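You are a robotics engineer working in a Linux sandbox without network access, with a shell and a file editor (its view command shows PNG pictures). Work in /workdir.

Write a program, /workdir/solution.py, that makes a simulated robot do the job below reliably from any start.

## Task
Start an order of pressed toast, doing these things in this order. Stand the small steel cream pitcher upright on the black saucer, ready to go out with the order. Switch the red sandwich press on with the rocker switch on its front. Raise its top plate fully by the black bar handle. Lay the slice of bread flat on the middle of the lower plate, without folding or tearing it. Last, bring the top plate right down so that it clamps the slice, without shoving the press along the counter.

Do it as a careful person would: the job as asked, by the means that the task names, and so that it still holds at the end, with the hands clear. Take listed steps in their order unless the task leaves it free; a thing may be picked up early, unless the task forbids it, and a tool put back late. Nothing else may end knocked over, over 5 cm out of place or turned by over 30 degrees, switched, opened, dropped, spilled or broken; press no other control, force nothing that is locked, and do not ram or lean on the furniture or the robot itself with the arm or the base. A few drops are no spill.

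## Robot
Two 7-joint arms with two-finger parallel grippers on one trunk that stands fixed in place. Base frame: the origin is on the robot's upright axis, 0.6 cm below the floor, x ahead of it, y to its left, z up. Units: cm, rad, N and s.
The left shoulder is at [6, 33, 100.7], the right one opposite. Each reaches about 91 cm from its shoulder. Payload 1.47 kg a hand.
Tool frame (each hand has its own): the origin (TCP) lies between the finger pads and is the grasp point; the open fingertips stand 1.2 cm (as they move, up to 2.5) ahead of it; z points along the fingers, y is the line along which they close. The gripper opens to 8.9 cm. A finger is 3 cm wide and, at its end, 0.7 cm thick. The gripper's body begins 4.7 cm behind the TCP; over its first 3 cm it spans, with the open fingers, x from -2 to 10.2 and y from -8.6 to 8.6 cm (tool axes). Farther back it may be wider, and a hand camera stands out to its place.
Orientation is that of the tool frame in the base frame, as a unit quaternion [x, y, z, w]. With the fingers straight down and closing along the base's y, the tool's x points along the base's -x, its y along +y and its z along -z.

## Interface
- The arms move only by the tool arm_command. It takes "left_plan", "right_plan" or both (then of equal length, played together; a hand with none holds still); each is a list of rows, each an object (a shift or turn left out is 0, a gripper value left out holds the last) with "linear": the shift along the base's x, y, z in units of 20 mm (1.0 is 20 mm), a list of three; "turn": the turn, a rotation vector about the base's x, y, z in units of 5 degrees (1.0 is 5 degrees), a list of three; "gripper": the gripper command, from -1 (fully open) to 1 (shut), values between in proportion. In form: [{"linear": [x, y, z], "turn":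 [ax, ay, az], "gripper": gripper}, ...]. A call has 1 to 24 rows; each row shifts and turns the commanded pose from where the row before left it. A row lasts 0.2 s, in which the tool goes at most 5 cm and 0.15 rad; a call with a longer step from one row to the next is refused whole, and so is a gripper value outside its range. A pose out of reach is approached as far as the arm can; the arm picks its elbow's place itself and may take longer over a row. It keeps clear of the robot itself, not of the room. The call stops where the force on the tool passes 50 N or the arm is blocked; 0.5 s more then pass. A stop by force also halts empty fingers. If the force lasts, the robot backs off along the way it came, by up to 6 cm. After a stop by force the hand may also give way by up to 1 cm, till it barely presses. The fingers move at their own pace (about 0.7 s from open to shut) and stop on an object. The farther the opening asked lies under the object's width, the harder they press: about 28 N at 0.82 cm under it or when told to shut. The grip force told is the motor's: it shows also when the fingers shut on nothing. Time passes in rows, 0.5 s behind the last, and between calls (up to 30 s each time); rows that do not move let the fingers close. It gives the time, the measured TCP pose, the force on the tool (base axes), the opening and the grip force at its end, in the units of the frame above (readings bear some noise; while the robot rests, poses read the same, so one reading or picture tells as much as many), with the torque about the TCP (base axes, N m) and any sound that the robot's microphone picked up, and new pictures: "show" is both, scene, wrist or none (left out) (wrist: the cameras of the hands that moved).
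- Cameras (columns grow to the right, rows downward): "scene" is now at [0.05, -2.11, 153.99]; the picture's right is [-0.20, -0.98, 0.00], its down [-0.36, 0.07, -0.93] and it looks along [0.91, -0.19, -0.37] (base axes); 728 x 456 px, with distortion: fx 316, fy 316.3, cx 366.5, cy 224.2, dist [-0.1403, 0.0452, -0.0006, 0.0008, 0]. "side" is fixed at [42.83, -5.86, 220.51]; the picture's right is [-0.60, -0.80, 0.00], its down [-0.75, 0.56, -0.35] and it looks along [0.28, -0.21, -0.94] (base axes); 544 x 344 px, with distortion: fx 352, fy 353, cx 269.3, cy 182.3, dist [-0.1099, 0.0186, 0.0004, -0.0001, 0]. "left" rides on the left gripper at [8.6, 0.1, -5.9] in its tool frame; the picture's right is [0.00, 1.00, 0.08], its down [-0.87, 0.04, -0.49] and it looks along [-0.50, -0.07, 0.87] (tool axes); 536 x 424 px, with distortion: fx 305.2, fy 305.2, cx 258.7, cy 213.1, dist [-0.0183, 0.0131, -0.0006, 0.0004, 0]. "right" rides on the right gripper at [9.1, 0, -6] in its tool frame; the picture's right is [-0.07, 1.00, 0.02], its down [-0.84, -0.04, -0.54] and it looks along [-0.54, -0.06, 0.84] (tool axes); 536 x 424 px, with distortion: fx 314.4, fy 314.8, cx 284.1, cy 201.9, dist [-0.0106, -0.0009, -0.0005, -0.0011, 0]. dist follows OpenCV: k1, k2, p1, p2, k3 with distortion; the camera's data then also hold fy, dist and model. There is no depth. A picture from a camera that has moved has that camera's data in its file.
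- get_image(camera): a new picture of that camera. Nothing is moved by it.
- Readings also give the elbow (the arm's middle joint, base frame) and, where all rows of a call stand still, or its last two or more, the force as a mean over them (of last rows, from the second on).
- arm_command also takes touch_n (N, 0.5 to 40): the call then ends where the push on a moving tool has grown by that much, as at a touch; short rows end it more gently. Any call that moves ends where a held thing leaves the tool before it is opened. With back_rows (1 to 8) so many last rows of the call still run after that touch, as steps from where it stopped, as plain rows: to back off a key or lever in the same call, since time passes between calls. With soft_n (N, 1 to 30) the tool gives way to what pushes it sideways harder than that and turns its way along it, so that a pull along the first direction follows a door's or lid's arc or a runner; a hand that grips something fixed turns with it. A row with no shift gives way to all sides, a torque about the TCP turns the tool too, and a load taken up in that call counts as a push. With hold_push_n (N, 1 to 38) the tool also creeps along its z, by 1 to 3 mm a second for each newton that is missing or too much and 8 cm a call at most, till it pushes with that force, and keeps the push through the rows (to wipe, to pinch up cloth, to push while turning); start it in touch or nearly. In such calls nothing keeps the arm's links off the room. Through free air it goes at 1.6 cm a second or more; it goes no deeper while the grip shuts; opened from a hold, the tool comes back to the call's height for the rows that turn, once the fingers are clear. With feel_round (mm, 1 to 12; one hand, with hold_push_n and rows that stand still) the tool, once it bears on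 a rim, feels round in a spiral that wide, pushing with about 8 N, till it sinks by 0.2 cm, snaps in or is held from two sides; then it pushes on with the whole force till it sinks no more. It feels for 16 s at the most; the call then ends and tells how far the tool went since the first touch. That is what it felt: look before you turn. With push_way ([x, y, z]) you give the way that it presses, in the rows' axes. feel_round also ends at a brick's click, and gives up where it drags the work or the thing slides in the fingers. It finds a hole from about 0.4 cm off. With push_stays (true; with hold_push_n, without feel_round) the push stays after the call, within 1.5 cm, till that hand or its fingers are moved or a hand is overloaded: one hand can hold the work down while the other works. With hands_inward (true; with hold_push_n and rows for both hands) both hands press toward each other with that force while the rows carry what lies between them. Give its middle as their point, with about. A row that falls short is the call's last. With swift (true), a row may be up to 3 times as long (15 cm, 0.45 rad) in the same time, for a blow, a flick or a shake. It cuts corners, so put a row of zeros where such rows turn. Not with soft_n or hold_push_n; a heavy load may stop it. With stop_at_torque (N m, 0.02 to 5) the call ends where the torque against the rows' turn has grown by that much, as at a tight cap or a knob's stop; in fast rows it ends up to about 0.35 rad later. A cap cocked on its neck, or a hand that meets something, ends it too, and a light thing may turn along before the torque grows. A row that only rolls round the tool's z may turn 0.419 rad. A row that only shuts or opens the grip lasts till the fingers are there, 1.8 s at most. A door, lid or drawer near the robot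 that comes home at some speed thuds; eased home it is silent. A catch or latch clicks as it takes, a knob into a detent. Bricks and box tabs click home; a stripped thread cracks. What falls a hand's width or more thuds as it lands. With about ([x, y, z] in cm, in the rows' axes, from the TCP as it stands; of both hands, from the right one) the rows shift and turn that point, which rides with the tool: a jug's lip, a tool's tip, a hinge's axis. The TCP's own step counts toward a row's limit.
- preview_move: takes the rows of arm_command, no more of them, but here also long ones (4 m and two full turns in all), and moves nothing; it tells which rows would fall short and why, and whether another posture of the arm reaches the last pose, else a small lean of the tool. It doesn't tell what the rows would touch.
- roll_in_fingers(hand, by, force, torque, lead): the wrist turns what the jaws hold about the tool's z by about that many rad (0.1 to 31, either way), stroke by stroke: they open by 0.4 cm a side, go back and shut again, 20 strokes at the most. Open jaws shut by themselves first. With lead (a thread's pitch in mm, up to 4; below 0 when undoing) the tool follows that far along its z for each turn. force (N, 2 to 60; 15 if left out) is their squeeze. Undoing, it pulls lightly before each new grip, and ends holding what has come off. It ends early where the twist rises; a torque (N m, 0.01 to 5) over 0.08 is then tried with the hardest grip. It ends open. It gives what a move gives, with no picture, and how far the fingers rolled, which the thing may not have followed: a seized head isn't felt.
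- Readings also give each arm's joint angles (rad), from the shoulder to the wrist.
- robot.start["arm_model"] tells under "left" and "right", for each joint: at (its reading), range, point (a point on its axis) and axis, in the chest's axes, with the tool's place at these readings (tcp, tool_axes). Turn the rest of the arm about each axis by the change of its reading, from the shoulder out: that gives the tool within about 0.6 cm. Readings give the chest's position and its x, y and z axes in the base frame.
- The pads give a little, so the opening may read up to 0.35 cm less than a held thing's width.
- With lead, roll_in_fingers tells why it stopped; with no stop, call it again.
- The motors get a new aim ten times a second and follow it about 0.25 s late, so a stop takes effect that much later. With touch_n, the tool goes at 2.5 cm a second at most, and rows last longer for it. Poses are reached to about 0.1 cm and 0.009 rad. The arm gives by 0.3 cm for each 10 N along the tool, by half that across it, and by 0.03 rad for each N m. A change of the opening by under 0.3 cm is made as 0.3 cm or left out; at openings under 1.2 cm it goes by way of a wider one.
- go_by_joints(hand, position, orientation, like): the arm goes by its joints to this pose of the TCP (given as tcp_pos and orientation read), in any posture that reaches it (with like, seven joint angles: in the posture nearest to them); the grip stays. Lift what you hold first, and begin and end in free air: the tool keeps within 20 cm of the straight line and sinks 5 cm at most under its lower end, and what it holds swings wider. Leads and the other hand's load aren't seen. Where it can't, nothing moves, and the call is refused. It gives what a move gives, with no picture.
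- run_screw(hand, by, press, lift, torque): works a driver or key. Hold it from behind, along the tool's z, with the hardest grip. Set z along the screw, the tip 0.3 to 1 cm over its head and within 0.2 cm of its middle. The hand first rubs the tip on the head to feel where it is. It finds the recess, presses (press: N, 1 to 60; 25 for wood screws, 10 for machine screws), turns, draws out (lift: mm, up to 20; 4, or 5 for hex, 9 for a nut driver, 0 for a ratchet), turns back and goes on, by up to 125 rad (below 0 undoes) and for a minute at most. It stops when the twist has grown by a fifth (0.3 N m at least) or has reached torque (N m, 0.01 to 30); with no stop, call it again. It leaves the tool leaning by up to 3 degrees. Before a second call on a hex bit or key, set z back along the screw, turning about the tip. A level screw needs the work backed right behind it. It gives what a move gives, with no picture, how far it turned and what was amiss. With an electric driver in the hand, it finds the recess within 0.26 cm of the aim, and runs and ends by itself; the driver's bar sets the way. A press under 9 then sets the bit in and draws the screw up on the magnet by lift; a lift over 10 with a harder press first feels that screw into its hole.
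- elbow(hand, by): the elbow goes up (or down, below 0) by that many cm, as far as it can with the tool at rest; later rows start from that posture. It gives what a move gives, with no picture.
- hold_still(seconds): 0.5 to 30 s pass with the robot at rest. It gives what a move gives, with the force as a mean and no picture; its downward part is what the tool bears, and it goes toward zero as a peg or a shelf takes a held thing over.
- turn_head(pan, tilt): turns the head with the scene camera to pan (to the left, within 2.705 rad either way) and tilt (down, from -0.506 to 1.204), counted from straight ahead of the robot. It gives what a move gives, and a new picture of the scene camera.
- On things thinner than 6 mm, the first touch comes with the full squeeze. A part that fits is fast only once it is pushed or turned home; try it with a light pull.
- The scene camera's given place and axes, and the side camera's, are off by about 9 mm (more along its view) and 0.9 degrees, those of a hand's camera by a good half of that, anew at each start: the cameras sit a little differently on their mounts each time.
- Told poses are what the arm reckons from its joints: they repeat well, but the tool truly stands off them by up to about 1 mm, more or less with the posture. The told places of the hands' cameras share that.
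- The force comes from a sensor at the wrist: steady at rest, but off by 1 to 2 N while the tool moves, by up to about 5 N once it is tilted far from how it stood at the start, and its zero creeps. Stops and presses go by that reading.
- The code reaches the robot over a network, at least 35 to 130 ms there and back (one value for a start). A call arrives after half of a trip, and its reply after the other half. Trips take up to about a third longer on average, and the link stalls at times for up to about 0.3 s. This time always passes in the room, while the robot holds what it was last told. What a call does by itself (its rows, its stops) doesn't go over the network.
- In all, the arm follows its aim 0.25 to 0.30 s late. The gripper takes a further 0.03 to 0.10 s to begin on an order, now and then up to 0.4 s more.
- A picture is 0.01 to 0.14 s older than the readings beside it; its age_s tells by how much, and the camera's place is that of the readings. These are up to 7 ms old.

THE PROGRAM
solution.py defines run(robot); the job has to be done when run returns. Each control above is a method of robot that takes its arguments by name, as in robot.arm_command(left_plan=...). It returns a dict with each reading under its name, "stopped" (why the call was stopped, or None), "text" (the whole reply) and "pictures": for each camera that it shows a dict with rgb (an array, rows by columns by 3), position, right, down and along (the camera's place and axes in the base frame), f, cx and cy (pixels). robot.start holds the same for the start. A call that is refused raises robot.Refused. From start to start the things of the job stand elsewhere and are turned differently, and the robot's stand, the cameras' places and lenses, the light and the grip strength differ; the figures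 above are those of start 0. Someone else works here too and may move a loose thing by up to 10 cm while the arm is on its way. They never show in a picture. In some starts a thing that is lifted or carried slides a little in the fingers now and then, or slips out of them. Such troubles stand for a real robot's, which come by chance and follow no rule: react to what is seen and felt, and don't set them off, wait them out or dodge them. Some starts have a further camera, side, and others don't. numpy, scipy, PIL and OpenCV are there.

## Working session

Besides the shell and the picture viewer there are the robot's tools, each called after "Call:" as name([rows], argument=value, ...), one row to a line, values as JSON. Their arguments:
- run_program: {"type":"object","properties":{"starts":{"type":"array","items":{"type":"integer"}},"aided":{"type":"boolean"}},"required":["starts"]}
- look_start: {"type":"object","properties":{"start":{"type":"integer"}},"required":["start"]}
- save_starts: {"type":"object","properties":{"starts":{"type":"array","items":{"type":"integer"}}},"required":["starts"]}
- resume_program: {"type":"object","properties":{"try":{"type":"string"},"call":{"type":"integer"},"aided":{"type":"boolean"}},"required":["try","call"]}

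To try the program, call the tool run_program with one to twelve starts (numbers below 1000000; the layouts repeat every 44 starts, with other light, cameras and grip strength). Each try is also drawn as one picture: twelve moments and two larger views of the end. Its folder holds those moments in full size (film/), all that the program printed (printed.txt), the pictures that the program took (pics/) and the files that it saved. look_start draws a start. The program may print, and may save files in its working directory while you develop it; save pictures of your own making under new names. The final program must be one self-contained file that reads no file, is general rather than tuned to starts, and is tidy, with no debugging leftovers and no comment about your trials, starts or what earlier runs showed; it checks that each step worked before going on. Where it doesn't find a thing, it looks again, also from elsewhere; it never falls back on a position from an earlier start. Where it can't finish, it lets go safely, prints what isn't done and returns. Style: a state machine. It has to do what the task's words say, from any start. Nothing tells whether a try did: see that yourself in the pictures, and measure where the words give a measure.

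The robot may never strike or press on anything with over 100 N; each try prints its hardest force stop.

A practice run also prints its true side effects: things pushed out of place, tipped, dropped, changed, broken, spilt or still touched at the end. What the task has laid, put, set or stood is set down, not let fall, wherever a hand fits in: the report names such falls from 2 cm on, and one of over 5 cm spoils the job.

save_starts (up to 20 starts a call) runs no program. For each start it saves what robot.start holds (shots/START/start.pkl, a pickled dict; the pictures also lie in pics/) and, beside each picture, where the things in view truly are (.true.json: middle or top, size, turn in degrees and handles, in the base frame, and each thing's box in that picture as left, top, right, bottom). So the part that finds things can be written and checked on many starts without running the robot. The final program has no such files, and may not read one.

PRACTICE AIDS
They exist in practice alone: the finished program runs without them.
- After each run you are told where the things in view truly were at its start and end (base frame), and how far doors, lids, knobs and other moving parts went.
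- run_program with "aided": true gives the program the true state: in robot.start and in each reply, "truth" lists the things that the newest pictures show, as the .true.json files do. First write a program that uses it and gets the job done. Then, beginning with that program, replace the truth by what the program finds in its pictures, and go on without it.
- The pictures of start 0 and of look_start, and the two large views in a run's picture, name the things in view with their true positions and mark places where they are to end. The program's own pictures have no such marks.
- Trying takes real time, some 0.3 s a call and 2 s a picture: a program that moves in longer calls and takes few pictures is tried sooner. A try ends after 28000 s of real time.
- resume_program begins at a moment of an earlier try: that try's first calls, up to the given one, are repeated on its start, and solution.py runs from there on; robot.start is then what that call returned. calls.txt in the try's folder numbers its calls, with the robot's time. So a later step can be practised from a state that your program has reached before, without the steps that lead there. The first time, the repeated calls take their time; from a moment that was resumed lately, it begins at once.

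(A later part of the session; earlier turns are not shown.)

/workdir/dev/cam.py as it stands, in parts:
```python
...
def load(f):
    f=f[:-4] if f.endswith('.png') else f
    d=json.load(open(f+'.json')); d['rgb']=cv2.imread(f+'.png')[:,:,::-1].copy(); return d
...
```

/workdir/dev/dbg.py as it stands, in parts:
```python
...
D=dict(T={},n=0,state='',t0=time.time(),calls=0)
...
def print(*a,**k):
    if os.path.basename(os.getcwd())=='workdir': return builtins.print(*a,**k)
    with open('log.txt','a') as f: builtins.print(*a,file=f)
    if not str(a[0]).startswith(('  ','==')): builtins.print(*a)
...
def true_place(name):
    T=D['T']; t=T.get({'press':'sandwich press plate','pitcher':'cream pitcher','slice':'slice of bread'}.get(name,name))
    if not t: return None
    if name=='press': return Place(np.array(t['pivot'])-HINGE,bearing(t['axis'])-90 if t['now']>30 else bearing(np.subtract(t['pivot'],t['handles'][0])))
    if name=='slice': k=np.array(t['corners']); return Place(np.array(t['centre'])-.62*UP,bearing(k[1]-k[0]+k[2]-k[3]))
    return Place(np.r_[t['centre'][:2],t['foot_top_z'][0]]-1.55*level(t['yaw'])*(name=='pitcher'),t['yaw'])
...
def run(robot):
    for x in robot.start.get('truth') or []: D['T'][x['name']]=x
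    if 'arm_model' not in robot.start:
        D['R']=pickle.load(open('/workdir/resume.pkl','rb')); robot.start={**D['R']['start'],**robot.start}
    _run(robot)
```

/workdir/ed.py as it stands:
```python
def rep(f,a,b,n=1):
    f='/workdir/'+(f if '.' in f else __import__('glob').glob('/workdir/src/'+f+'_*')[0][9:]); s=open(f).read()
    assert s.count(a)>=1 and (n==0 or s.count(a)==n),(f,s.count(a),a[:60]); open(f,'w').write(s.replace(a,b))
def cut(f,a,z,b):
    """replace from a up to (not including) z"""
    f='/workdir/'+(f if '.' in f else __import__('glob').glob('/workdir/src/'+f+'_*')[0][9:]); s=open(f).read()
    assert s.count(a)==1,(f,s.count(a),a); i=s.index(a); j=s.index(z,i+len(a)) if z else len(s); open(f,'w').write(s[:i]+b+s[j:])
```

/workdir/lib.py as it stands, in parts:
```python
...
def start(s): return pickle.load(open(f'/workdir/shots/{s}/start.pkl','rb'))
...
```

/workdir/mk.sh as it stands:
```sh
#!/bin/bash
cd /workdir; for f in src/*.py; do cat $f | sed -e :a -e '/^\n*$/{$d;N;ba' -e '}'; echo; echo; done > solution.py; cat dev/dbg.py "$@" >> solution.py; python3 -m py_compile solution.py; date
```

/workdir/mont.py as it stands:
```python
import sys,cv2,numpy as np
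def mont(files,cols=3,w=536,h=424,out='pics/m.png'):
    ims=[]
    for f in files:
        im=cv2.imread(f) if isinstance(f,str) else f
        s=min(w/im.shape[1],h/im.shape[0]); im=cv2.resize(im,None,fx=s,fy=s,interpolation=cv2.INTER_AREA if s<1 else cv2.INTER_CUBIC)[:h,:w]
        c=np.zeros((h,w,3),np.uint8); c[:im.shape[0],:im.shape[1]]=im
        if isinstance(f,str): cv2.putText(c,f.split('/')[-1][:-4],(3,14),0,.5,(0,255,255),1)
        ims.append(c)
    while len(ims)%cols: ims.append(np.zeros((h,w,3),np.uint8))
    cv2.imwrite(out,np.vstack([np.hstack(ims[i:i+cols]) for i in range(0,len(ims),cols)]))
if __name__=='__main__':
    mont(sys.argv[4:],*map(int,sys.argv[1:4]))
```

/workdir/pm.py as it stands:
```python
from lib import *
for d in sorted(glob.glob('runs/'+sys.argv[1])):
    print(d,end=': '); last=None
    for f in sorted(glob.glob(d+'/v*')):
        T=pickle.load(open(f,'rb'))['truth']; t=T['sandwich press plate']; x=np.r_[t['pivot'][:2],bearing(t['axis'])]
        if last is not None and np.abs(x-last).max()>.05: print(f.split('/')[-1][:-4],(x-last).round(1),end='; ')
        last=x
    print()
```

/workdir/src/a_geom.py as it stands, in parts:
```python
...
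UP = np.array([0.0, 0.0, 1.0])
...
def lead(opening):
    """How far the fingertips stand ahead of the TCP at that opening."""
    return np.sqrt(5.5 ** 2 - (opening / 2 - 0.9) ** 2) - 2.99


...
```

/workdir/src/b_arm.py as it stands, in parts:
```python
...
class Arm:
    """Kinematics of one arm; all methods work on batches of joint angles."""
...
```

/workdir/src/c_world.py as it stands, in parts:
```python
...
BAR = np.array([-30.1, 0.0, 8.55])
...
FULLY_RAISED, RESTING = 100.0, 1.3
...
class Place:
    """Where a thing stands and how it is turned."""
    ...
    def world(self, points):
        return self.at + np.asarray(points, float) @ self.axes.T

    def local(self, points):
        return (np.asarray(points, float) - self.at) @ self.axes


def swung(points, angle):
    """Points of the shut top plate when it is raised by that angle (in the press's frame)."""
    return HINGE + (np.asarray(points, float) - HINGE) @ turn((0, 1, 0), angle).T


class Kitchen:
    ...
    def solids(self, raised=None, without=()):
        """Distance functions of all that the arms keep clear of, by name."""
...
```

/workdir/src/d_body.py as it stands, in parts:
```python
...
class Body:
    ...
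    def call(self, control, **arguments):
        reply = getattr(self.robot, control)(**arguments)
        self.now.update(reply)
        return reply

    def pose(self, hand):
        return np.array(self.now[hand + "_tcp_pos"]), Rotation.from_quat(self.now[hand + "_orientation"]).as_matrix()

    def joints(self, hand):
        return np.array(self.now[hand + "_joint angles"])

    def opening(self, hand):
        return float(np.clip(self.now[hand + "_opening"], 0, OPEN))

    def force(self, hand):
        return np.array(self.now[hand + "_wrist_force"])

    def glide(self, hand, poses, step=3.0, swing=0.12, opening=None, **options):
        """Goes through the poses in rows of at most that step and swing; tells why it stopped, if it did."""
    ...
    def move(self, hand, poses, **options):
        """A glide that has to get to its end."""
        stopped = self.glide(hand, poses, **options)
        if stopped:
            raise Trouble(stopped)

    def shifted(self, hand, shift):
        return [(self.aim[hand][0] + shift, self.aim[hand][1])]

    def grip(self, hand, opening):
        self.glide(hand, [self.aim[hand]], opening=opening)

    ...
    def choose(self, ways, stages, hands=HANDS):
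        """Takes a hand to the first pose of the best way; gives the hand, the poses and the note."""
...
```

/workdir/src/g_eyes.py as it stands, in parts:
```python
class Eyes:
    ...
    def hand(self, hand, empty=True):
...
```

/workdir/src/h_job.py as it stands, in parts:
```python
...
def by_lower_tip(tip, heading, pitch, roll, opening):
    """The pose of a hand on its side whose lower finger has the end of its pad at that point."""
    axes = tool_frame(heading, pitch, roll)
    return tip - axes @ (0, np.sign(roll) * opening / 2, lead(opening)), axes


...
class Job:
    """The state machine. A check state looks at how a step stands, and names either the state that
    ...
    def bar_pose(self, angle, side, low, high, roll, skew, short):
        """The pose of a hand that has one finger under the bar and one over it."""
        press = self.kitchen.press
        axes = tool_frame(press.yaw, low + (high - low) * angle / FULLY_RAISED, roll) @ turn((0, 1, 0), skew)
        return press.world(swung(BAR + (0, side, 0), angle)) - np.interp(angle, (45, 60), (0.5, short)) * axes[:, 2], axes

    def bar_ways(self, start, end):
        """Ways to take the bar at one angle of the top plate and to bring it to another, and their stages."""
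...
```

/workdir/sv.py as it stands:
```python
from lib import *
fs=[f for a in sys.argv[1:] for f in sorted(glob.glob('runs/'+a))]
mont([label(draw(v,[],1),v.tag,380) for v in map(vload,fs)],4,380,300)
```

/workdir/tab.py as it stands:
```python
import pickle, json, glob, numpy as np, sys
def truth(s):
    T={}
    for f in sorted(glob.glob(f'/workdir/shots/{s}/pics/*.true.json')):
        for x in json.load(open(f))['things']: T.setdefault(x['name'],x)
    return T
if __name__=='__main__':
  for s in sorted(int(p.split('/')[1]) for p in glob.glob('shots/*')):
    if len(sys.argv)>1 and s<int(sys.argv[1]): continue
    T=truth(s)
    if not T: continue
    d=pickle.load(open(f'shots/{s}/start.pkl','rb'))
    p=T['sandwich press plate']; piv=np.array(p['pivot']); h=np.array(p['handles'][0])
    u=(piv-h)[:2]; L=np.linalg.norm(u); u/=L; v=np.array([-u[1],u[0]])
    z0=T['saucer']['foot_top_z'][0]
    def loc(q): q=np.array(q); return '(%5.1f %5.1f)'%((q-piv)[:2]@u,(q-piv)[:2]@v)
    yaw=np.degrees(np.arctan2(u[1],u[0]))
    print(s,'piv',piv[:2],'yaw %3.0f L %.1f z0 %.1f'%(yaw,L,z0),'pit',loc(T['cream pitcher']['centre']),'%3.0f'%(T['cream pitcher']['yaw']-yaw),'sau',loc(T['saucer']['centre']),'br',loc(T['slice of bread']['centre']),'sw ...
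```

View /workdir/runs/012_start0/film.png

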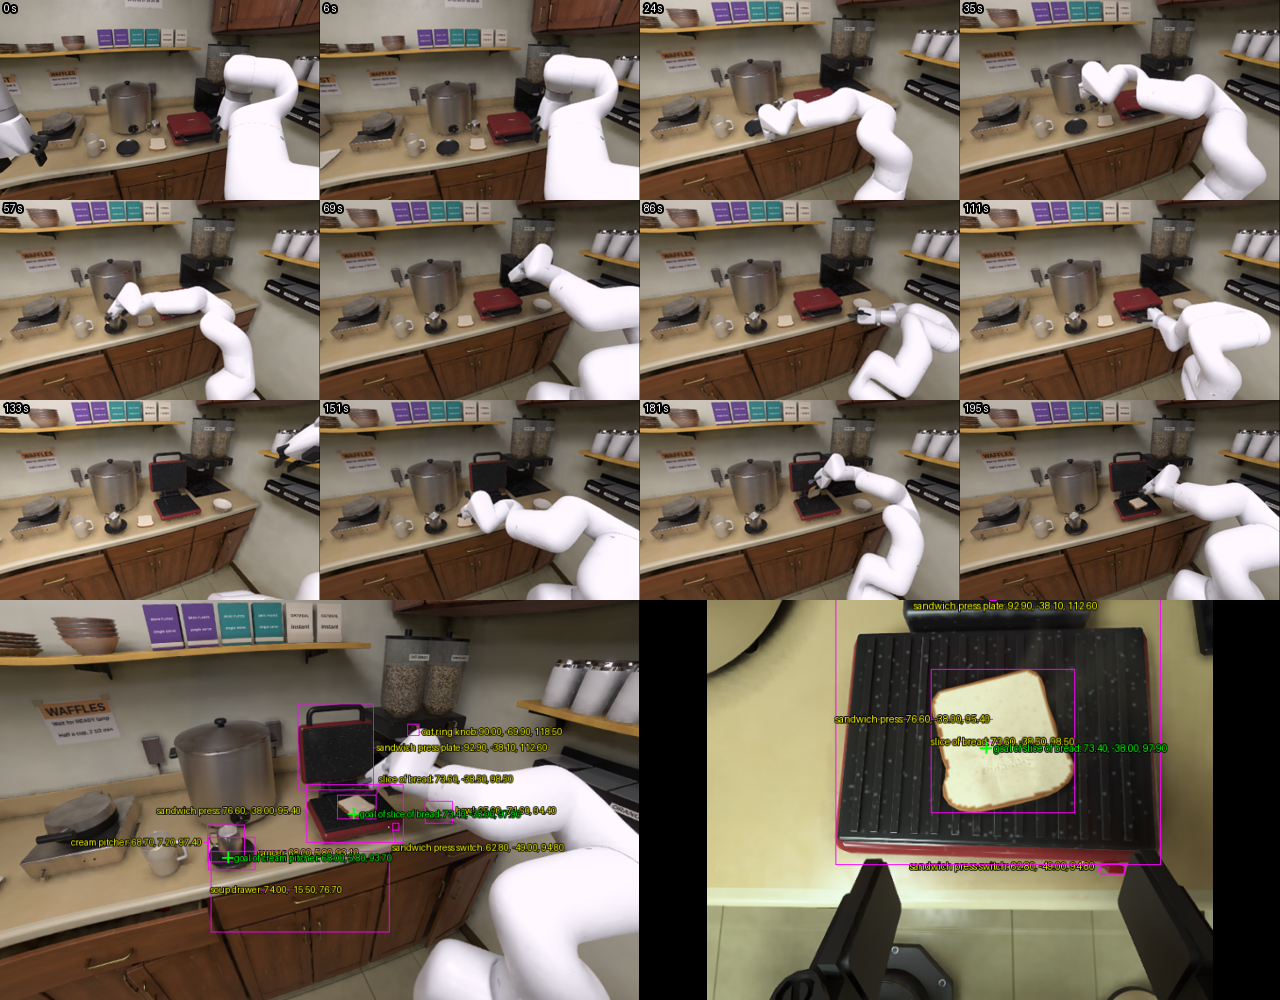

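```bash
cd /workdir && export OMP_NUM_THREADS=1 OPENBLAS_NUM_THREADS=1 && cat > t8.py <<'E'
from lib import *
KK=pickle.load(open('kitchens.pkl','rb'))
for s,K in KK.items():
    P=Place(*K['press']); C=Place(*K['counter']); sh=np.array([6,-33,100.7])
    bar=P.world(swung(BAR+np.arange(-7,7.1,1)[:,None]*[0,1,0],100)); st=P.world(swung([(-26.6,10.4,9),(-26.6,-10.4,9)],100))
    sl=sh*[1,-1,1]
    print(s,'bar %.1f stay %.1f left %.1f'%(np.linalg.norm(bar-sh,axis=1).min(),np.linalg.norm(st-sh,axis=1).min(),np.linalg.norm(bar-sl,axis=1).min()),'press in counter',C.local(P.world((-11.7,0,0)))[:2].round(1),round(P.yaw-C.yaw,1),'robot',C.local((0,0,0))[:2].round(1),round(-C.yaw,1))
d=start(0); a=Arm(d['arm_model']['right'],np.array(d['chest position']))
print(a.limits.T); print(a.points-a.shoulder); print(a.tcp-a.shoulder)
from scipy.optimize import minimize
for q4 in (0.2,.25,.3,.35,.4,.48,.55,.6):
    def f(x):
        p,R=a.pose(np.array([[0,1,0,q4,x[0],x[1],0]])); return -np.linalg.norm(p[0]+2.5*R[0,:,2]-a.points[1])
    print(q4,[ (round(-r.fun,2),r.x.round(2)) for r in (minimize(f,x0) for x0 in ((0,0),(3.1,0)))])
E
python3 t8.py; cat fake.py | head -50
```

```text
0 bar 93.2 stay 92.2 left 113.1 press in counter [18.3 22.4] -3.1 robot [-56.4  64. ] -2.7
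2 bar 85.6 stay 83.0 left 101.7 press in counter [22.9 28.8] -17.0 robot [-50.3  36.3] 4.7
3 bar 85.4 stay 84.3 left 91.0 press in counter [20.8 17.7] 15.9 robot [-46.   40.4] -2.5
4 bar 70.9 stay 69.9 left 113.4 press in counter [17. 23.] 11.2 robot [-55.   38.2] 38.9
5 bar 70.4 stay 69.2 left 114.3 press in counter [21.7 25.6] 3.4 robot [-50.   39.6] 38.4
6 bar 75.4 stay 73.6 left 78.5 press in counter [22.7 13.1] 1.5 robot [-31.4  25.2] -4.2
7 bar 84.3 stay 82.9 left 86.4 press in counter [20.1 15.2] 15.8 robot [-44.5  20.2] 5.0
8 bar 70.7 stay 69.6 left 113.6 press in counter [18.2 23.2] 15.8 robot [-54.6  33.3] 43.5
9 bar 63.9 stay 62.6 left 111.4 press in counter [20.9 13.9] 9.2 robot [-45.6  31.4] 43.5
10 bar 86.9 stay 85.7 left 89.9 press in counter [21.9 15.7] 16.9 robot [-45.4  37.8] -4.1
11 bar 79.8 stay 77.7 left 90.5 press in counter [22.1 24.3] -3.9 robot [-41.2  33.7] 3.1
12 bar 78.3 stay 76.8 left 89.3 press in counter [18.  22.7] -6.9 robot [-40.2  48.3] -7.3
13 bar 86.2 stay 83.9 left 98.5 press in counter [20.3 17. ] -11.0 robot [-51.4  26.2] 2.5
14 bar 87.3 stay 86.0 left 95.2 press in counter [22.1 17. ] 0.9 robot [-45.8  39.2] -4.1
15 bar 68.0 stay 66.8 left 115.7 press in counter [22.9 19.9] 8.2 robot [-48.3  39.3] 41.9
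16 bar 93.2 stay 92.5 left 92.0 press in counter [20.4 17.5] 12.1 robot [-50.9  35.4] -6.1
17 bar 84.1 stay 82.2 left 85.5 press in counter [16.3 21.9] 10.1 robot [-47.1  18.5] 7.0
18 bar 67.8 stay 66.5 left 115.9 press in counter [20.7 20.6] 13.2 robot [-51.9  33.4] 47.6
19 bar 108.8 stay 107.6 left 83.5 press in counter [22.2 28.7] 4.6 robot [-47.8  65.4] -41.5
[[-3.05 -2.02 -3.05 -0.05 -3.05 -1.66 -3.05]
 [ 3.05  2.06  3.05  3.16  3.05  3.11  3.05]]
[[  0.     0.     0.  ]
 [  0.     0.     0.  ]
 [  0.     0.01  29.3 ]
 [  5.25   0.    29.3 ]
 [ -2.5    0.    63.55]
 [ -2.5    0.    63.55]
 [-10.09   0.01  73.25]]
[-10.09   0.01  88.23]
0.2 [(np.float64(92.78), array([0.  , 0.14])), (np.float64(92.78), array([3.14, 0.4 ]))]
0.25 [(np.float64(92.93), array([0.  , 0.12])), (np.float64(92.93), array([3.14, 0.43]))]
0.3 [(np.float64(93.03), array([0. , 0.1])), (np.float64(93.03), array([3.14, 0.45]))]
0.35 [(np.float64(93.09), array([0.  , 0.07])), (np.float64(93.09), array([3.14, 0.47]))]
0.4 [(np.float64(93.11), array([0.  , 0.05])), (np.float64(93.11), array([3.14, 0.5 ]))]
0.48 [(np.float64(93.05), array([0.  , 0.01])), (np.float64(93.05), array([3.14, 0.53]))]
0.55 [(np.float64(92.92), array([ 0.  , -0.02])), (np.float64(92.92), array([3.14, 0.56]))]
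0.6 [(np.float64(92.78), array([ 0.  , -0.04])), (np.float64(92.78), array([3.14, 0.59]))]
"""A kinematic stand-in for the robot, to dry-run programs."""
from lib import *
class Fake:
    class Refused(Exception): pass
    def __init__(s,n):
        s.start=start(n); s.start['truth']=list(truth(n).values()); s.now=dict(s.start); s.calls=0
        s.A={h:Arm(s.start['arm_model'][h],np.array(s.start['chest position'])) for h in HANDS}
    def set(s,h,q):
        p,R=s.A[h].pose(q); s.now.update({h+'_joint angles':q[0].tolist(),h+'_tcp_pos':p[0].tolist(),h+'_orientation':Rotation.from_matrix(R[0]).as_quat().tolist()})
    def go_by_joints(s,hand,position,orientation,like): s.calls+=1; s.set(hand,np.array([like])); return dict(s.now)
    def arm_command(s,**k):
        if "touch_n" in k and k["touch_n"]<5: k={n:v[:len(v)//2] for n,v in k.items() if "plan" in n}
        s.calls+=1
        for h in HANDS:
            if h+'_plan' not in k: continue
            q=np.array([s.now[h+'_joint angles']]); p,R=s.A[h].pose(q)
            for r in k[h+'_plan']:
                p=p+2*np.array(r['linear']); R=Rotation.from_rotvec(np.radians(r['turn'])*5).as_matrix()@R; q,e=s.A[h].follow(q,p,R)
                if 'gripper' in r: s.now[h+'_opening']=(1-r['gripper'])/2*OPEN
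            s.set(h,q)
        return dict(s.now)
    def get_image(s,camera): return dict(s.now)
    def hold_still(s,seconds): return dict(s.now)
    def turn_head(s,pan,tilt): return dict(s.now)
if __name__=='__main__':
    import os; os.makedirs('/tmp/f',exist_ok=True); os.chdir('/tmp/f')
    exec(compile(open('/workdir/solution.py').read(),'/workdir/solution.py','exec')); f=Fake(int(sys.argv[1])); run(f); print(f.calls,'calls')
```

```bash
cd /workdir && grep -h "arc" runs/011*/log.txt runs/012_start{9,18,19,16}/log.txt 2>/dev/null | cut -c1-80; ls runs/012_start19/s*.pkl; grep == runs/012_start19/log.txt | tail -2; cat dev/e4.py | head -40
```

```text
   arc 0.0 [ 1.19  0.56 -1.  ] 2.72
   arc 60.0 [ 4.48 -0.24  1.35] 2.16
   arc 99.5 [10.19  1.16 -0.91] 2.16
   arc 100.0 [3.69 1.14 0.37] 2.16
   arc 60.0 [ 2.27  1.22 -0.87] 2.76
   arc 1.5 [ 0.67  1.03 -1.18] 2.72
   arc 0.0 [ 0.37 -0.35  0.1 ] 2.73
   arc 60.0 [ 3.42 -1.29  0.92] 2.17
   arc 99.5 [ 9.91  2.21 -2.9 ] 2.17
   arc 100.0 [-3.44  0.79  1.06] 2.17
   arc 60.0 [ 0.57 -0.05 -1.42] 2.76
   arc 1.5 [ 0.19 -0.11  0.41] 2.73
   arc 0.0 [ 2.33 -0.12 -0.7 ] 2.72
   arc 60.0 [4.43 0.18 2.67] 2.11
   arc 99.5 [ 6.82  0.31 -0.14] 2.18
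   arc 100.0 [0.27 0.1  1.92] 2.18
   arc 60.0 [ 4.16 -1.24 -0.39] 2.75
   arc 1.5 [ 2.2  -0.12 -0.44] 2.72
   arc 0.0 [-0.22 -0.03  0.4 ] 2.71
   arc 60.0 [ 2.85 -2.29  0.74] 2.16
   arc 95.0 [ 5.55 -3.   -0.33] 2.16
runs/012_start19/s000.pkl
runs/012_start19/s005.pkl
runs/012_start19/s008.pkl
runs/012_start19/s017.pkl
runs/012_start19/s020.pkl
runs/012_start19/s032.pkl
runs/012_start19/s035.pkl
runs/012_start19/s047.pkl
runs/012_start19/s063.pkl
runs/012_start19/s067.pkl
runs/012_start19/s074.pkl
runs/012_start19/s091.pkl
runs/012_start19/s094.pkl
== check_slice call 91 t 177.5 real 698
== lower_plate call 94 t 181.9 real 710
def run(robot):
    b=DBody(robot); K=kitchen11(b.T); P=K.press
    def look(h,t,d,hs,ds,tag):
        try: b.choose(look_ways(t,d,hs,ds),[(OPEN,K.solids(),())],[h]); b.pic(h,tag)
        except Trouble as e: print(tag,e)
    look('left',K.pitcher.at+9*UP,20,[0,-15,-30],[70,60],'pit')
    b.grip('left',4); b.pic('left','pit'); b.grip('left',OPEN)
    look('left',P.world((-12,15,5)),28,[-75,-60],[30,40,50],'pressside')
    ways=[]
    for hd,pt,z in itertools.product(range(-90,91,10),range(30,91,10),(6.5,7.2)):
        R=tool_frame(hd,pt); g=K.pitcher.at+z*UP; e=K.saucer.at+(z+1.2)*UP; back=-3*R[:,2]+4*UP
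        ways.append((0,[(g+back,R),(g,R),(g+3*UP,R),(e+1.8*UP,R),(e,R),(e+back,R)],(hd,pt,z)))
    S=K.solids(); S2=K.solids(without=('pitcher','ear'))
    h,po,n=b.choose(ways,[(OPEN,S,()),(OPEN,S,('pitcher',))]+[(OPEN,S2,())]*4,['left'])
    b.pic(h,'pre'); b.move(h,po[1:2],step=1); b.say(h,'at'); b.pic(h,'at'); b.grip(h,5.5); b.say(h,'grip')
    b.move(h,po[2:3],step=.7); b.say(h,'up',b.T['cream pitcher']); b.move(h,po[3:4],step=1.2); b.pic(h,'over')
    b.glide(h,b.shifted(h,-3*UP),step=.2,touch_n=3); b.say(h,'down',b.T['cream pitcher']); b.grip(h,OPEN); b.move(h,po[5:],step=1); b.pic(h,'set'); print(b.T['cream pitcher'])
    K.pitcher=Place(K.saucer.at+1.2*UP,80)
    print(b.travel('left',np.array([-.3,-.7,0,2.0,0,1.6,0]),K.solids()))
    look('right',P.world((-17,0,10)),32,[10,30,0],[70,60],'press'); b.grip('right',4); b.pic('right','press')
    look('right',P.world((-20,-12,6)),22,[60,50],[35,45,55],'press')
    b.grip('right',0)
    ways=[]; tips=np.array([(x,y,lead(0)) for x in(-1.45,1.45) for y in(-.65,.65)]); u=P.axes[:,0]
    for hd,pt,ro in itertools.product(range(-10,61,5),range(20,61,5),range(-120,121,15)):
        R=tool_frame(P.yaw+hd,pt,ro); d=tips@R.T@u; k=np.argsort(-d)
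        if d[k[0]]-d[k[1]]<.3: continue
        p=P.world(ROCKER)-R@tips[k[0]]
        ways.append((0,[(p-1*u-7*R[:,2],R),(p-1*u,R),(p+.2*u,R)],(hd,pt,ro)))
    S=K.solids(); h,po,n=b.choose(ways,[(0,S,())]+[(0,S,('press',))]*2)
    b.pic(h,'sw'); b.move(h,po[1:2],step=1); b.pic(h,'sw'); b.move(h,b.shifted(h,.7*u))
    for k in range(8):
        b.glide(h,b.shifted(h,.1*u)); b.say(h,'sw',b.T['sandwich press switch']['now'],b.T['sandwich press plate']['pivot'])
        if abs(b.force(h)@u)>9: break
    b.move(h,po[1::-1]); b.pic(h,'swon')
    look('right',P.world((-20,-12,6)),22,[60,50],[35,45,55],'on')
    look('right',P.world((-17,0,10)),32,[10,30,0],[70,60],'on')
```

```bash
cd /workdir && cat > dev/e9.py <<'E'

RIDGE=np.array([-23.8,0,7.4])
def _lp(self):
    K,b=self.kitchen,self.body; P=K.press
    def pose(angle,side,aside,pitch,roll,up=0,back=0):
        p,R=by_lower_tip(P.world(swung(RIDGE+(-up,side,-back),angle)),P.yaw+aside,pitch,roll,0)
        return p-R@(0,np.sign(roll)*0.65,0),R
    ways=[(abs(st[1])/100+abs(st[2]-12)/30,[pose(100,*st,1.2,7),pose(100,*st,1.2),pose(100,*st),pose(82,*st)],st) for st in itertools.product((0,-5,5),(0,-10,10),(-15,-5,5,12),(90,-90))]
    h,po,st=b.choose(ways,[(0,K.solids(),())]+[(0,K.solids(),('top plate',))]*3)
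    def say(t,pic=False):
        self.eyes.hand(h,False) if pic else b.call('get_image',camera=h)
        T=D['T']['sandwich press plate']; p,R=b.pose(h); tip=p+R@(0,np.sign(st[3])*.65,lead(0)); TP=true_place('press')
        print(t,'t',b.now['t'],'lid',T['now'],'F',b.force(h),'tip',swung(TP.local(tip),-T['now']),T['pivot'])
    say('pre',1)
    for goal in (91,86,83):
        b.move(h,po[1:2],step=1); say('over',goal==91)
        b.glide(h,b.shifted(h,-2*UP),step=.15,touch_n=3); say('touch')
        off=b.aim[h][0]-po[2][0]
        b.glide(h,[b.aim[h]]*2+[(pose(a,*st)[0]+off,po[2][1]) for a in np.arange(99,goal-.1,-1)],hold_push_n=6,push_way=[0,0,-1]); b.aim[h]=b.pose(h); say('drag',1)
        b.glide(h,b.shifted(h,1.5*UP)); say('let'); b.call('hold_still',seconds=.5); say('let'); b.call('hold_still',seconds=2); say('let')
        if D['T']['sandwich press plate']['now']<97: break
Job.lower_plate=_lp; _lp.__name__='lower_plate'
E
cp runs/012_start0/s096.pkl resume.pkl; ./mk.sh dev/e9.py
```

```text
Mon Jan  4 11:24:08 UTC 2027
```

Call:
resume_program(try="012_start0", call=96, aided=true)

```text
start 0: the program ran to its end; ended at 237 s after 26 calls; force stops 0; side effects: none; picture: runs/013_start0/film.png
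truly, at the start (base frame, cm): cream pitcher middle [82.3, -12.5, 96.5], turned 81.0 degrees; saucer middle [68.0, 5.8, 93.1], turned -33.0 degrees; sandwich press switch middle [62.8, -49.0, 94.8], turned to -7.0 degrees (shut -7.0, open 7.0); sandwich press plate middle [74.3, -38.0, 101.3], turned to -0.0 degrees (shut 0.0, open 100.0); slice of bread middle [68.5, -13.2, 92.7]; batter cup middle [68.0, 24.6, 97.5], turned -96.0 degrees
truly, at the end (base frame, cm): cream pitcher middle [68.7, 7.2, 97.4], turned 71.0 degrees; saucer middle [68.0, 5.8, 93.1], turned -33.0 degrees; sandwich press plate middle [92.9, -38.1, 112.6], turned to 100.0 degrees (shut 0.0, open 100.0); slice of bread middle [73.6, -38.5, 98.5]; second sandwich press plate top [74.9, -38.0, 97.9], turned -90.0 degrees
truly, parts that move: sandwich press switch turns from -7 (shut) to 7 (open) degrees: -7 at the start, -7 to 7 on the way, 7 at the end; sandwich press plate turns from 0 (shut) to 100 (open) degrees: -0 at the start, -0 to 100 on the way, 100 at the end; waffle baker switch turns from -24 (shut) to 24 (open) degrees: -24 at the start, -24 to -24 on the way, -24 at the end; sugar pourer lid turns from 0 (shut) to 100 (open) degrees: -0 at the start, -0 to -0 on the way, -0 at the end; sugar pourer lid turns from 0 (shut) to 100 (open) degrees: -0 at the start, -0 to -0 on the way, -0 at the end; sugar pourer lid turns from 0 (shut) to 100 (open) degrees: -0 at the start, -0 to -0 on the way, -0 at the end; oat ring knob turns from 0 (shut) to 300 (open) degrees: 0 at the start, 0 to 0 on the way, 0 at the end; soup kettle heat dial turns from 210 (shut) to 0 (open) degrees: 210 at the start, 210 to 210 on the way, 210 at the end
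align: the hand's camera does not find the press
align: the hand's camera does not find the press
align: the hand's camera does not find the press
align: the hand's camera does not find the press
```

```bash
cd /workdir && head -8 runs/013_start0/log.txt | cut -c1-150; python3 - <<'E'
from ed import *
rep('dev/dbg.py',"if 'arm_model' not in robot.start:","if robot.start['t']>1:")
E
./mk.sh dev/e9.py
```

```text
== survey call 0 t 195.3 real 471
   found press <[ 50.52 -19.22  89.74] 2.0> 0.39  err [-37.88  18.88  -2.31] 2.6
   found counter <[ 32.05 -39.37  89.74] 41.1> 0.24  
   found press <[50.78 -7.51 89.44] 1.9> 0.39  err [-37.62  30.59  -2.61] 2.5
   found counter <[-5.42 -7.56 89.44] -37.9> 0.24  
   found press <[ 49.35 -32.94  90.61] 2.4> 0.37  err [-39.05   5.16  -1.44] 3.0
   found counter <[ 36.93 -49.67  90.61] 48.6> 0.13  
   found press <[ 49.16 -29.36  90.24] 2.4> 0.34  err [-39.24   8.74  -1.81] 2.9
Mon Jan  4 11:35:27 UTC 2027
```

Call:
resume_program(try="012_start0", call=96, aided=true)

```text
start 0: the program ran to its end; ended at 235 s after 39 calls; force stops 0; side effects: none; picture: runs/014_start0/film.png
truly, at the start (base frame, cm): cream pitcher middle [82.3, -12.5, 96.5], turned 81.0 degrees; saucer middle [68.0, 5.8, 93.1], turned -33.0 degrees; sandwich press switch middle [62.8, -49.0, 94.8], turned to -7.0 degrees (shut -7.0, open 7.0); sandwich press plate middle [74.3, -38.0, 101.3], turned to -0.0 degrees (shut 0.0, open 100.0); slice of bread middle [68.5, -13.2, 92.7]; batter cup middle [68.0, 24.6, 97.5], turned -96.0 degrees
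truly, at the end (base frame, cm): cream pitcher middle [68.7, 7.2, 97.4], turned 71.0 degrees; saucer middle [68.0, 5.8, 93.1], turned -33.0 degrees; sandwich press switch middle [62.9, -49.0, 94.8], turned to 7.0 degrees (shut -7.0, open 7.0); sandwich press plate middle [92.9, -38.1, 112.6], turned to 100.0 degrees (shut 0.0, open 100.0); slice of bread middle [73.6, -38.5, 98.6]; second sandwich press plate top [74.9, -38.0, 97.9], turned -90.0 degrees; sandwich press middle [76.6, -38.0, 95.4], turned -90.0 degrees; oat ring knob middle [90.0, -69.9, 118.5], turned to 0.0 degrees (shut 0.0, open 300.0); oatmeal box middle [102.9, -37.0, 156.7], turned -88.0 degrees; oatmeal box middle [102.6, -26.5, 156.7], turned -88.0 degrees; soup kettle lid middle [98.2, 3.5, 124.5], turned -84.0 degrees
truly, parts that move: sandwich press switch turns from -7 (shut) to 7 (open) degrees: -7 at the start, -7 to 7 on the way, 7 at the end; sandwich press plate turns from 0 (shut) to 100 (open) degrees: -0 at the start, -0 to 100 on the way, 100 at the end; oat ring knob turns from 0 (shut) to 300 (open) degrees: 0 at the start, 0 to 0 on the way, 0 at the end; soup drawer slides from 0 (shut) to 340 (open) mm: 0 at the start, 0 to 0 on the way, 0 at the end
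pre t 199.3 lid 100.0 F [-0.5  0.1  0. ] tip [-25.1   -0.28   0.62] [88.4, -38.1, 99.2]
over t 201.7 lid 100.0 F [-0.4  0.1  0.1] tip [-25.07  -0.2    7.53] [88.4, -38.1, 99.2]
touch t 203.4 lid 100.0 F [-0.3  0.1  1. ] tip [-24.83  -0.22   7.66] [88.4, -38.1, 99.2]
drag t 206.2 lid 91.4 F [0.7 0.5 6.2] tip [-24.69  -0.24   7.6 ] [88.4, -38.1, 99.2]
let t 207.1 lid 100.0 F [-0.3 -0.1  0. ] tip [-25.44  -0.25   3.8 ] [88.4, -38.1, 99.1]
let t 208.2 lid 100.0 F [-0.6  0.   0. ] tip [-25.39  -0.25   3.8 ] [88.4, -38.1, 99.2]
let t 210.7 lid 100.0 F [-0.5  0.1  0. ] tip [-25.38  -0.25   3.8 ] [88.4, -38.1, 99.2]
over t 212.4 lid 100.0 F [-2.6  1.2 -0.1] tip [-24.61  -0.32   7.63] [88.4, -38.1, 99.1]
touch t 213.9 lid 100.0 F [-2.   0.6  1.2] tip [-24.44  -0.37   7.71] [88.4, -38.1, 99.1]
drag t 217.7 lid 100.0 F [-0.5  0.4  0.3] tip [-19.75  -0.26   2.69] [88.4, -38.1, 99.2]
let t 218.6 lid 100.0 F [-0.6  0.   0. ] tip [-21.19  -0.35   2.47] [88.4, -38.1, 99.2]
let t 219.7 lid 100.0 F [-0.5  0.3  0.2] tip [-21.24  -0.35   2.45] [88.4, -38.1, 99.2]
let t 222.2 lid 100.0 F [-0.6  0.3  0.2] tip [-21.24  -0.36   2.45] [88.4, -38.1, 99.2]
over t 224.3 lid 100.0 F [-0.6  0.3  0.1] tip [-25.06  -0.43   7.55] [88.4, -38.1, 99.2]
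touch t 226.0 lid 100.0 F [0.  0.2 1. ] tip [-24.77  -0.42   7.58] [88.4, -38.1, 99.2]
drag t 230.4 lid 100.0 F [-0.3  0.2  0.1] tip [-18.89  -0.42   1.54] [88.4, -38.1, 99.2]
let t 231.3 lid 100.0 F [-0.7  0.2 -0.1] tip [-20.36  -0.42   1.27] [88.4, -38.1, 99.2]
let t 232.3 lid 100.0 F [-0.5  0.1  0. ] tip [-20.4   -0.39   1.24] [88.4, -38.1, 99.2]
let t 234.9 lid 100.0 F [-0.4  0.1  0.1] tip [-20.4   -0.39   1.24] [88.4, -38.1, 99.2]
Done: the pitcher is on the saucer, and the press is on and shut on the slice.
```

```bash
cd /workdir && grep -v "^let\|^over" runs/014_start0/log.txt | cut -c1-200; python3 sv.py '014_start0/v*'
```

```text
== lower_plate call 96 t 195.3 real 0
   posture off [ 0.03 -0.   -0.02  0.    0.11 -0.   -0.1 ]
   chose right 0.8 (0, 0, 12, -90) [-0.23  0.45  0.24  1.37  0.13 -0.03 -1.8 ]
pre t 199.3 lid 100.0 F [-0.5  0.1  0. ] tip [-25.1   -0.28   0.62] [88.4, -38.1, 99.2]
   stopped: stopped in row 6 (right hand): TOUCH [array([-0.3,  0.1,  1. ])]
touch t 203.4 lid 100.0 F [-0.3  0.1  1. ] tip [-24.83  -0.22   7.66] [88.4, -38.1, 99.2]
drag t 206.2 lid 91.4 F [0.7 0.5 6.2] tip [-24.69  -0.24   7.6 ] [88.4, -38.1, 99.2]
   stopped: stopped in row 5 (right hand): TOUCH [array([-2. ,  0.6,  1.2])]
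touch t 213.9 lid 100.0 F [-2.   0.6  1.2] tip [-24.44  -0.37   7.71] [88.4, -38.1, 99.1]
drag t 217.7 lid 100.0 F [-0.5  0.4  0.3] tip [-19.75  -0.26   2.69] [88.4, -38.1, 99.2]
   stopped: stopped in row 6 (right hand): TOUCH [array([0. , 0.2, 1. ])]
touch t 226.0 lid 100.0 F [0.  0.2 1. ] tip [-24.77  -0.42   7.58] [88.4, -38.1, 99.2]
drag t 230.4 lid 100.0 F [-0.3  0.2  0.1] tip [-18.89  -0.42   1.54] [88.4, -38.1, 99.2]
Done: the pitcher is on the saucer, and the press is on and shut on the slice.
```

View /workdir/pics/m.png

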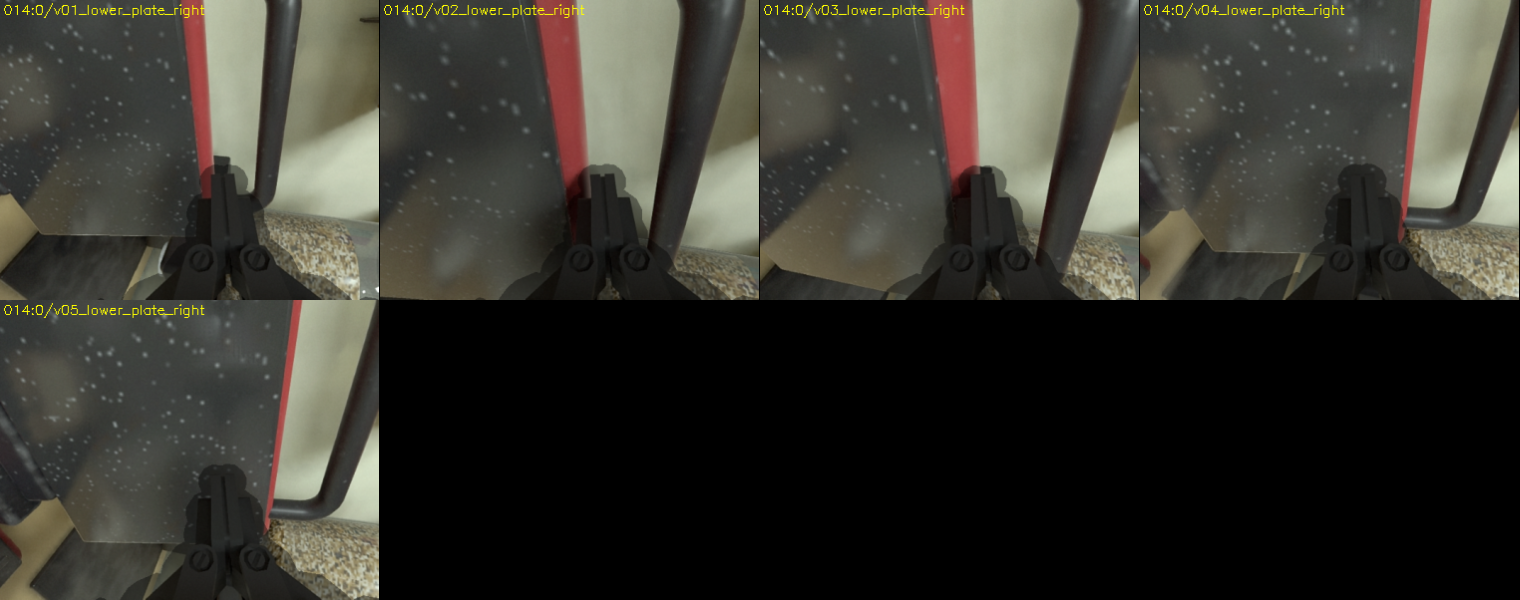

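View /workdir/runs/014_start0/film.png

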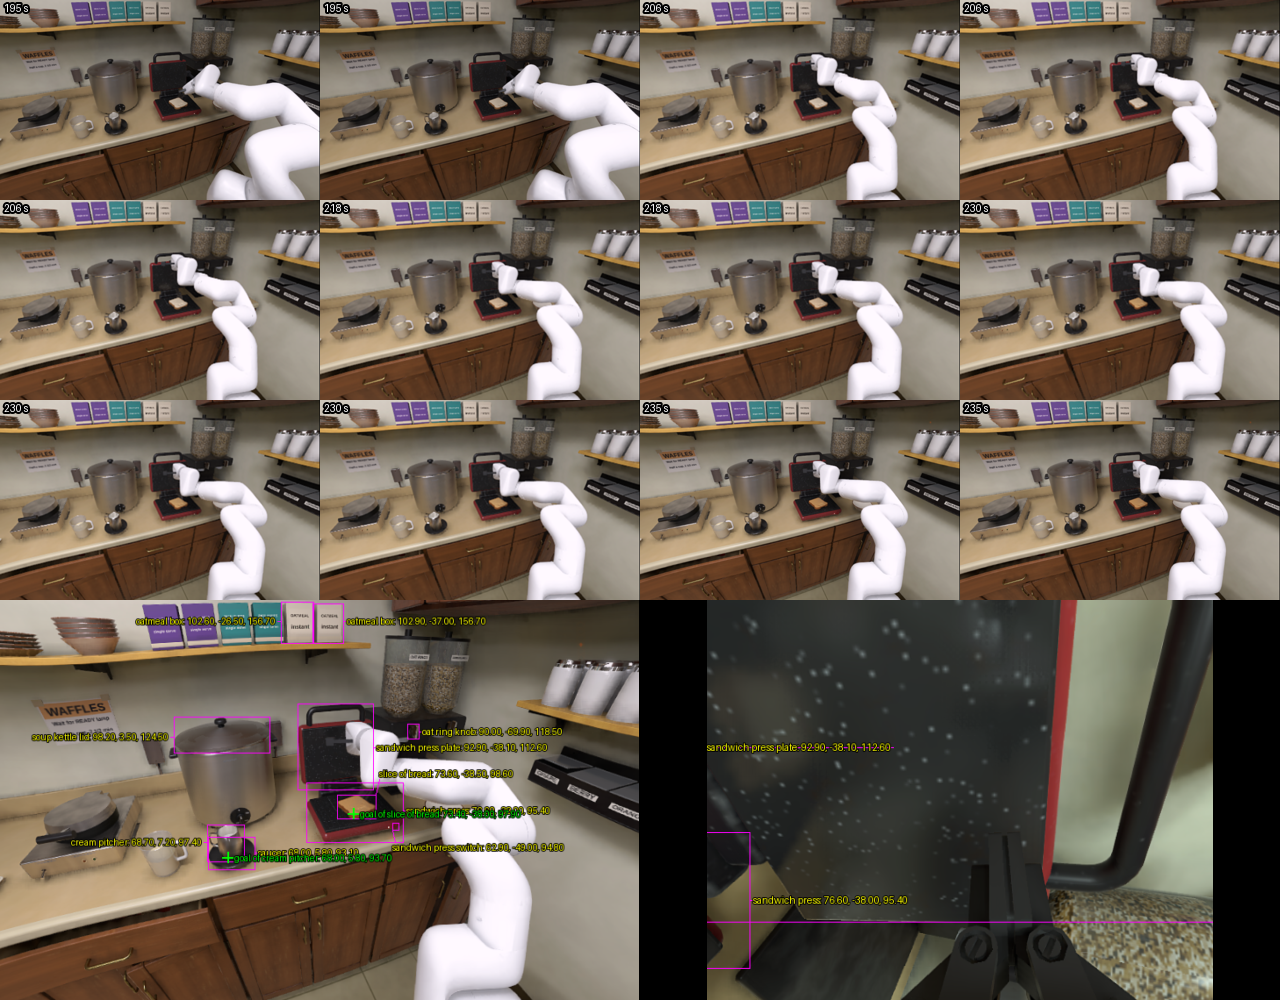

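```bash
cd /workdir && cat > dev/e9.py <<'E'

def _lp(self):
    K,b=self.kitchen,self.body; P=K.press
    h,po,st=b.choose(*self.bar_ways(95,RESTING))
    def say(t,pic=False):
        self.eyes.hand(h,False) if pic else b.call('get_image',camera=h)
        T=D['T']['sandwich press plate']; p,R=b.pose(h); TP=true_place('press')
        print(t,'lid',T['now'],'F',b.force(h),'bar',(TP.world(swung(BAR,T['now']))-p)@R,'w',b.opening(h),b.now[h+'_grip_force'],T['pivot'],b.joints(h)[3:6],'miss',b.aim[h][0]-p)
    say('pre')
    for short in (3.6,3.0,2.6,2.2):
        st=(0,20,-2,st[3],0,short)
        b.glide(h,[self.bar_pose(100,*st)],step=.6); say('in%.1f'%short)
    print(b.now['text'][:300])
    b.grip(h,1.2); say('grip',1)
    b.aim[h]=b.pose(h)
    off=b.aim[h][0]-self.bar_pose(100,*st)[0]
    for a0,a1 in ((100,90),(90,75),(75,60)):
        rows=[self.bar_pose(a,*st) for a in np.arange(a0-1.25,a1-.1,-1.25)]; off=b.aim[h][0]-self.bar_pose(a0,*st)[0]
        b.glide(h,[(p+off,R) for p,R in rows],hold_push_n=1.5,push_way=[0,0,-1]); b.aim[h]=b.pose(h); say('arc',1)
Job.lower_plate=_lp; _lp.__name__='lower_plate'
E
./mk.sh dev/e9.py
```

```text
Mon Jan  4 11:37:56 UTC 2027
```

Call:
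resume_program(try="012_start0", call=96, aided=true)

```text
start 0: the program ran to its end; ended at 220 s after 24 calls; force stops 0; side effects: none; picture: runs/015_start0/film.png
truly, at the start (base frame, cm): cream pitcher middle [82.3, -12.5, 96.5], turned 81.0 degrees; saucer middle [68.0, 5.8, 93.1], turned -33.0 degrees; sandwich press switch middle [62.8, -49.0, 94.8], turned to -7.0 degrees (shut -7.0, open 7.0); sandwich press plate middle [74.3, -38.0, 101.3], turned to -0.0 degrees (shut 0.0, open 100.0); slice of bread middle [68.5, -13.2, 92.7]; batter cup middle [68.0, 24.6, 97.5], turned -96.0 degrees
truly, at the end (base frame, cm): cream pitcher middle [68.7, 7.2, 97.4], turned 71.0 degrees; saucer middle [68.0, 5.8, 93.1], turned -33.0 degrees; sandwich press switch middle [62.9, -49.0, 94.8], turned to 7.0 degrees (shut -7.0, open 7.0); sandwich press plate middle [92.9, -38.1, 112.6], turned to 100.0 degrees (shut 0.0, open 100.0); slice of bread middle [73.6, -38.5, 98.5]; second sandwich press plate top [74.9, -38.0, 97.9], turned -90.0 degrees; sandwich press middle [76.6, -38.0, 95.4], turned -90.0 degrees; oat ring knob middle [90.0, -69.9, 118.5], turned to 0.0 degrees (shut 0.0, open 300.0); oatmeal box middle [102.9, -37.0, 156.7], turned -88.0 degrees; oatmeal box middle [102.6, -26.5, 156.7], turned -88.0 degrees
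truly, parts that move: sandwich press switch turns from -7 (shut) to 7 (open) degrees: -7 at the start, -7 to 7 on the way, 7 at the end; sandwich press plate turns from 0 (shut) to 100 (open) degrees: -0 at the start, -0 to 100 on the way, 100 at the end; oat ring knob turns from 0 (shut) to 300 (open) degrees: 0 at the start, 0 to 0 on the way, 0 at the end; soup drawer slides from 0 (shut) to 340 (open) mm: 0 at the start, 0 to 0 on the way, 0 at the end; corn flake knob turns from 0 (shut) to 300 (open) degrees: 0 at the start, 0 to 0 on the way, 0 at the end
pre lid 100.0 F [-1.   0.   0.4] bar [-0.74  0.48 10.67] w 4.2 0.0 [88.4, -38.1, 99.2] [ 1.34  0.1  -0.23] miss [-0.02  0.04 -0.01]
in3.6 lid 100.0 F [-0.6  0.  -0.2] bar [-0.27  0.    3.36] w 4.2 0.0 [88.4, -38.1, 99.2] [ 0.62 -0.31 -0.04] miss [-0.04  0.01  0.01]
in3.0 lid 100.0 F [-0.4  0.2  0. ] bar [-0.18 -0.03  2.87] w 4.2 0.0 [88.4, -38.1, 99.2] [ 0.34 -0.18  0.08] miss [ 0.07 -0.09  0.05]
in2.6 lid 100.0 F [-0.5  0.2  0. ] bar [-0.21 -0.01  2.88] w 4.2 0.0 [88.4, -38.1, 99.2] [ 0.34 -0.19  0.08] miss [ 0.48 -0.07  0.05]
in2.2 lid 100.0 F [-0.4  0.1  0. ] bar [-0.15 -0.03  2.83] w 4.2 0.1 [88.4, -38.1, 99.2] [ 0.43 -0.06  0.04] miss [ 0.83 -0.13  0.08]
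taken
grip lid 100.0 F [-2.2  0.4  0.1] bar [-0.22 -0.08  2.83] w 1.99 27.9 [88.4, -38.1, 99.2] [ 0.43 -0.06  0.04] miss [ 0.83 -0.12  0.12]
arc lid 100.0 F [-0.8 -0.5  0. ] bar [-0.39  0.03  4.04] w 0.97 0.0 [88.4, -38.1, 99.2] [ 0.78 -0.06 -0.11] miss [0. 0. 0.]
arc lid 100.0 F [-0.6  0.3  0.3] bar [-0.18 -1.86 11.86] w 1.23 0.0 [88.4, -38.1, 99.2] [ 1.46 -0.05 -0.26] miss [0. 0. 0.]
arc lid 100.0 F [-0.4  0.1  0.4] bar [-0.45 -6.9  18.61] w 1.23 0.0 [88.4, -38.1, 99.2] [ 1.87 -0.14 -0.36] miss [0. 0. 0.]
Done: the pitcher is on the saucer, and the press is on and shut on the slice.
```

```bash
cd /workdir && for d in runs/011* runs/012*; do echo $d $(cat $d/log.txt $d/printed.txt 2>/dev/null | grep -E "pushed|click" | tr -s ' ' | cut -c1-70); done; python3 pm.py '01[12]*' | cut -c1-260
```

```text
runs/011_start3 pushed 4 [-1.49 0.28 0.4 ] [-0.17 -0.03 -0.03] heard: click pushed 8 [-2.15 0.82 -0.2 ] [ 0.09 -0.05 -0.01]
runs/011_start4 pushed 4 [0.53 0.5 0.5 ] [-0.54 -0.04 0.01] heard: click pushed 8 [ 0.31 0.27 -0.1 ] [-0.3 -0.01 -0.02]
runs/012_start0 pushed 4 [-1.5 0.59 0. ] [-0.52 -0.01 0.05] heard: click pushed 8 [-2.8 0.59 0.5 ] [-0.34 -0.03 -0.05]
runs/012_start16 pushed 4 [-1.71 -0.68 0. ] [-0.71 -0.02 -0.02] heard: click pushed 8 [-2.44 -0.33 0. ] [-0.5 0.02 -0.06]
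runs/012_start18 pushed 4 [-1.52 -0.1 -0.1 ] [-0.14 -0.08 0. ] heard: click pushed 8 [-3.39 0.3 0.6 ] [ 0.08 0.03 -0.04]
runs/012_start19 heard: click pushed 4 [-1.35 -0.18 -1.3 ] [-0.51 0. -0.04]
runs/012_start6 pushed 4 [-1.89 0.21 0.3 ] [-0.63 -0.03 0.05] heard: click pushed 8 [-5.55 -2.91 -1.8 ] [ 0.63 -0.01 -0.15]
runs/012_start9 pushed 4 [-1.14 0.8 -1.7 ] [-0.54 0.01 -0.02] heard: click pushed 8 [-2.19 0.94 -1.7 ] [-0.28 -0.01 0.01]
runs/011_start3: 
runs/011_start4: v12_raise_plate_scene [0.1 0.  0.5]; 
runs/012_start0: v11_switch_on_right [0.1 0.  0. ]; 
runs/012_start16: 
runs/012_start18: v11_switch_on_right [0.1 0.  0. ]; v12_raise_plate_scene [ 0.1 -0.3 -0.8]; 
runs/012_start19: 
runs/012_start6: v11_switch_on_right [0.4 0.6 1.7]; v12_raise_plate_scene [ -6.8  -3.2 -26.8]; 
runs/012_start9: v12_raise_plate_scene [ 0.3 -0.1  1.3]; v22_lower_plate_scene [-0.9  0.  -2.5]; 
```

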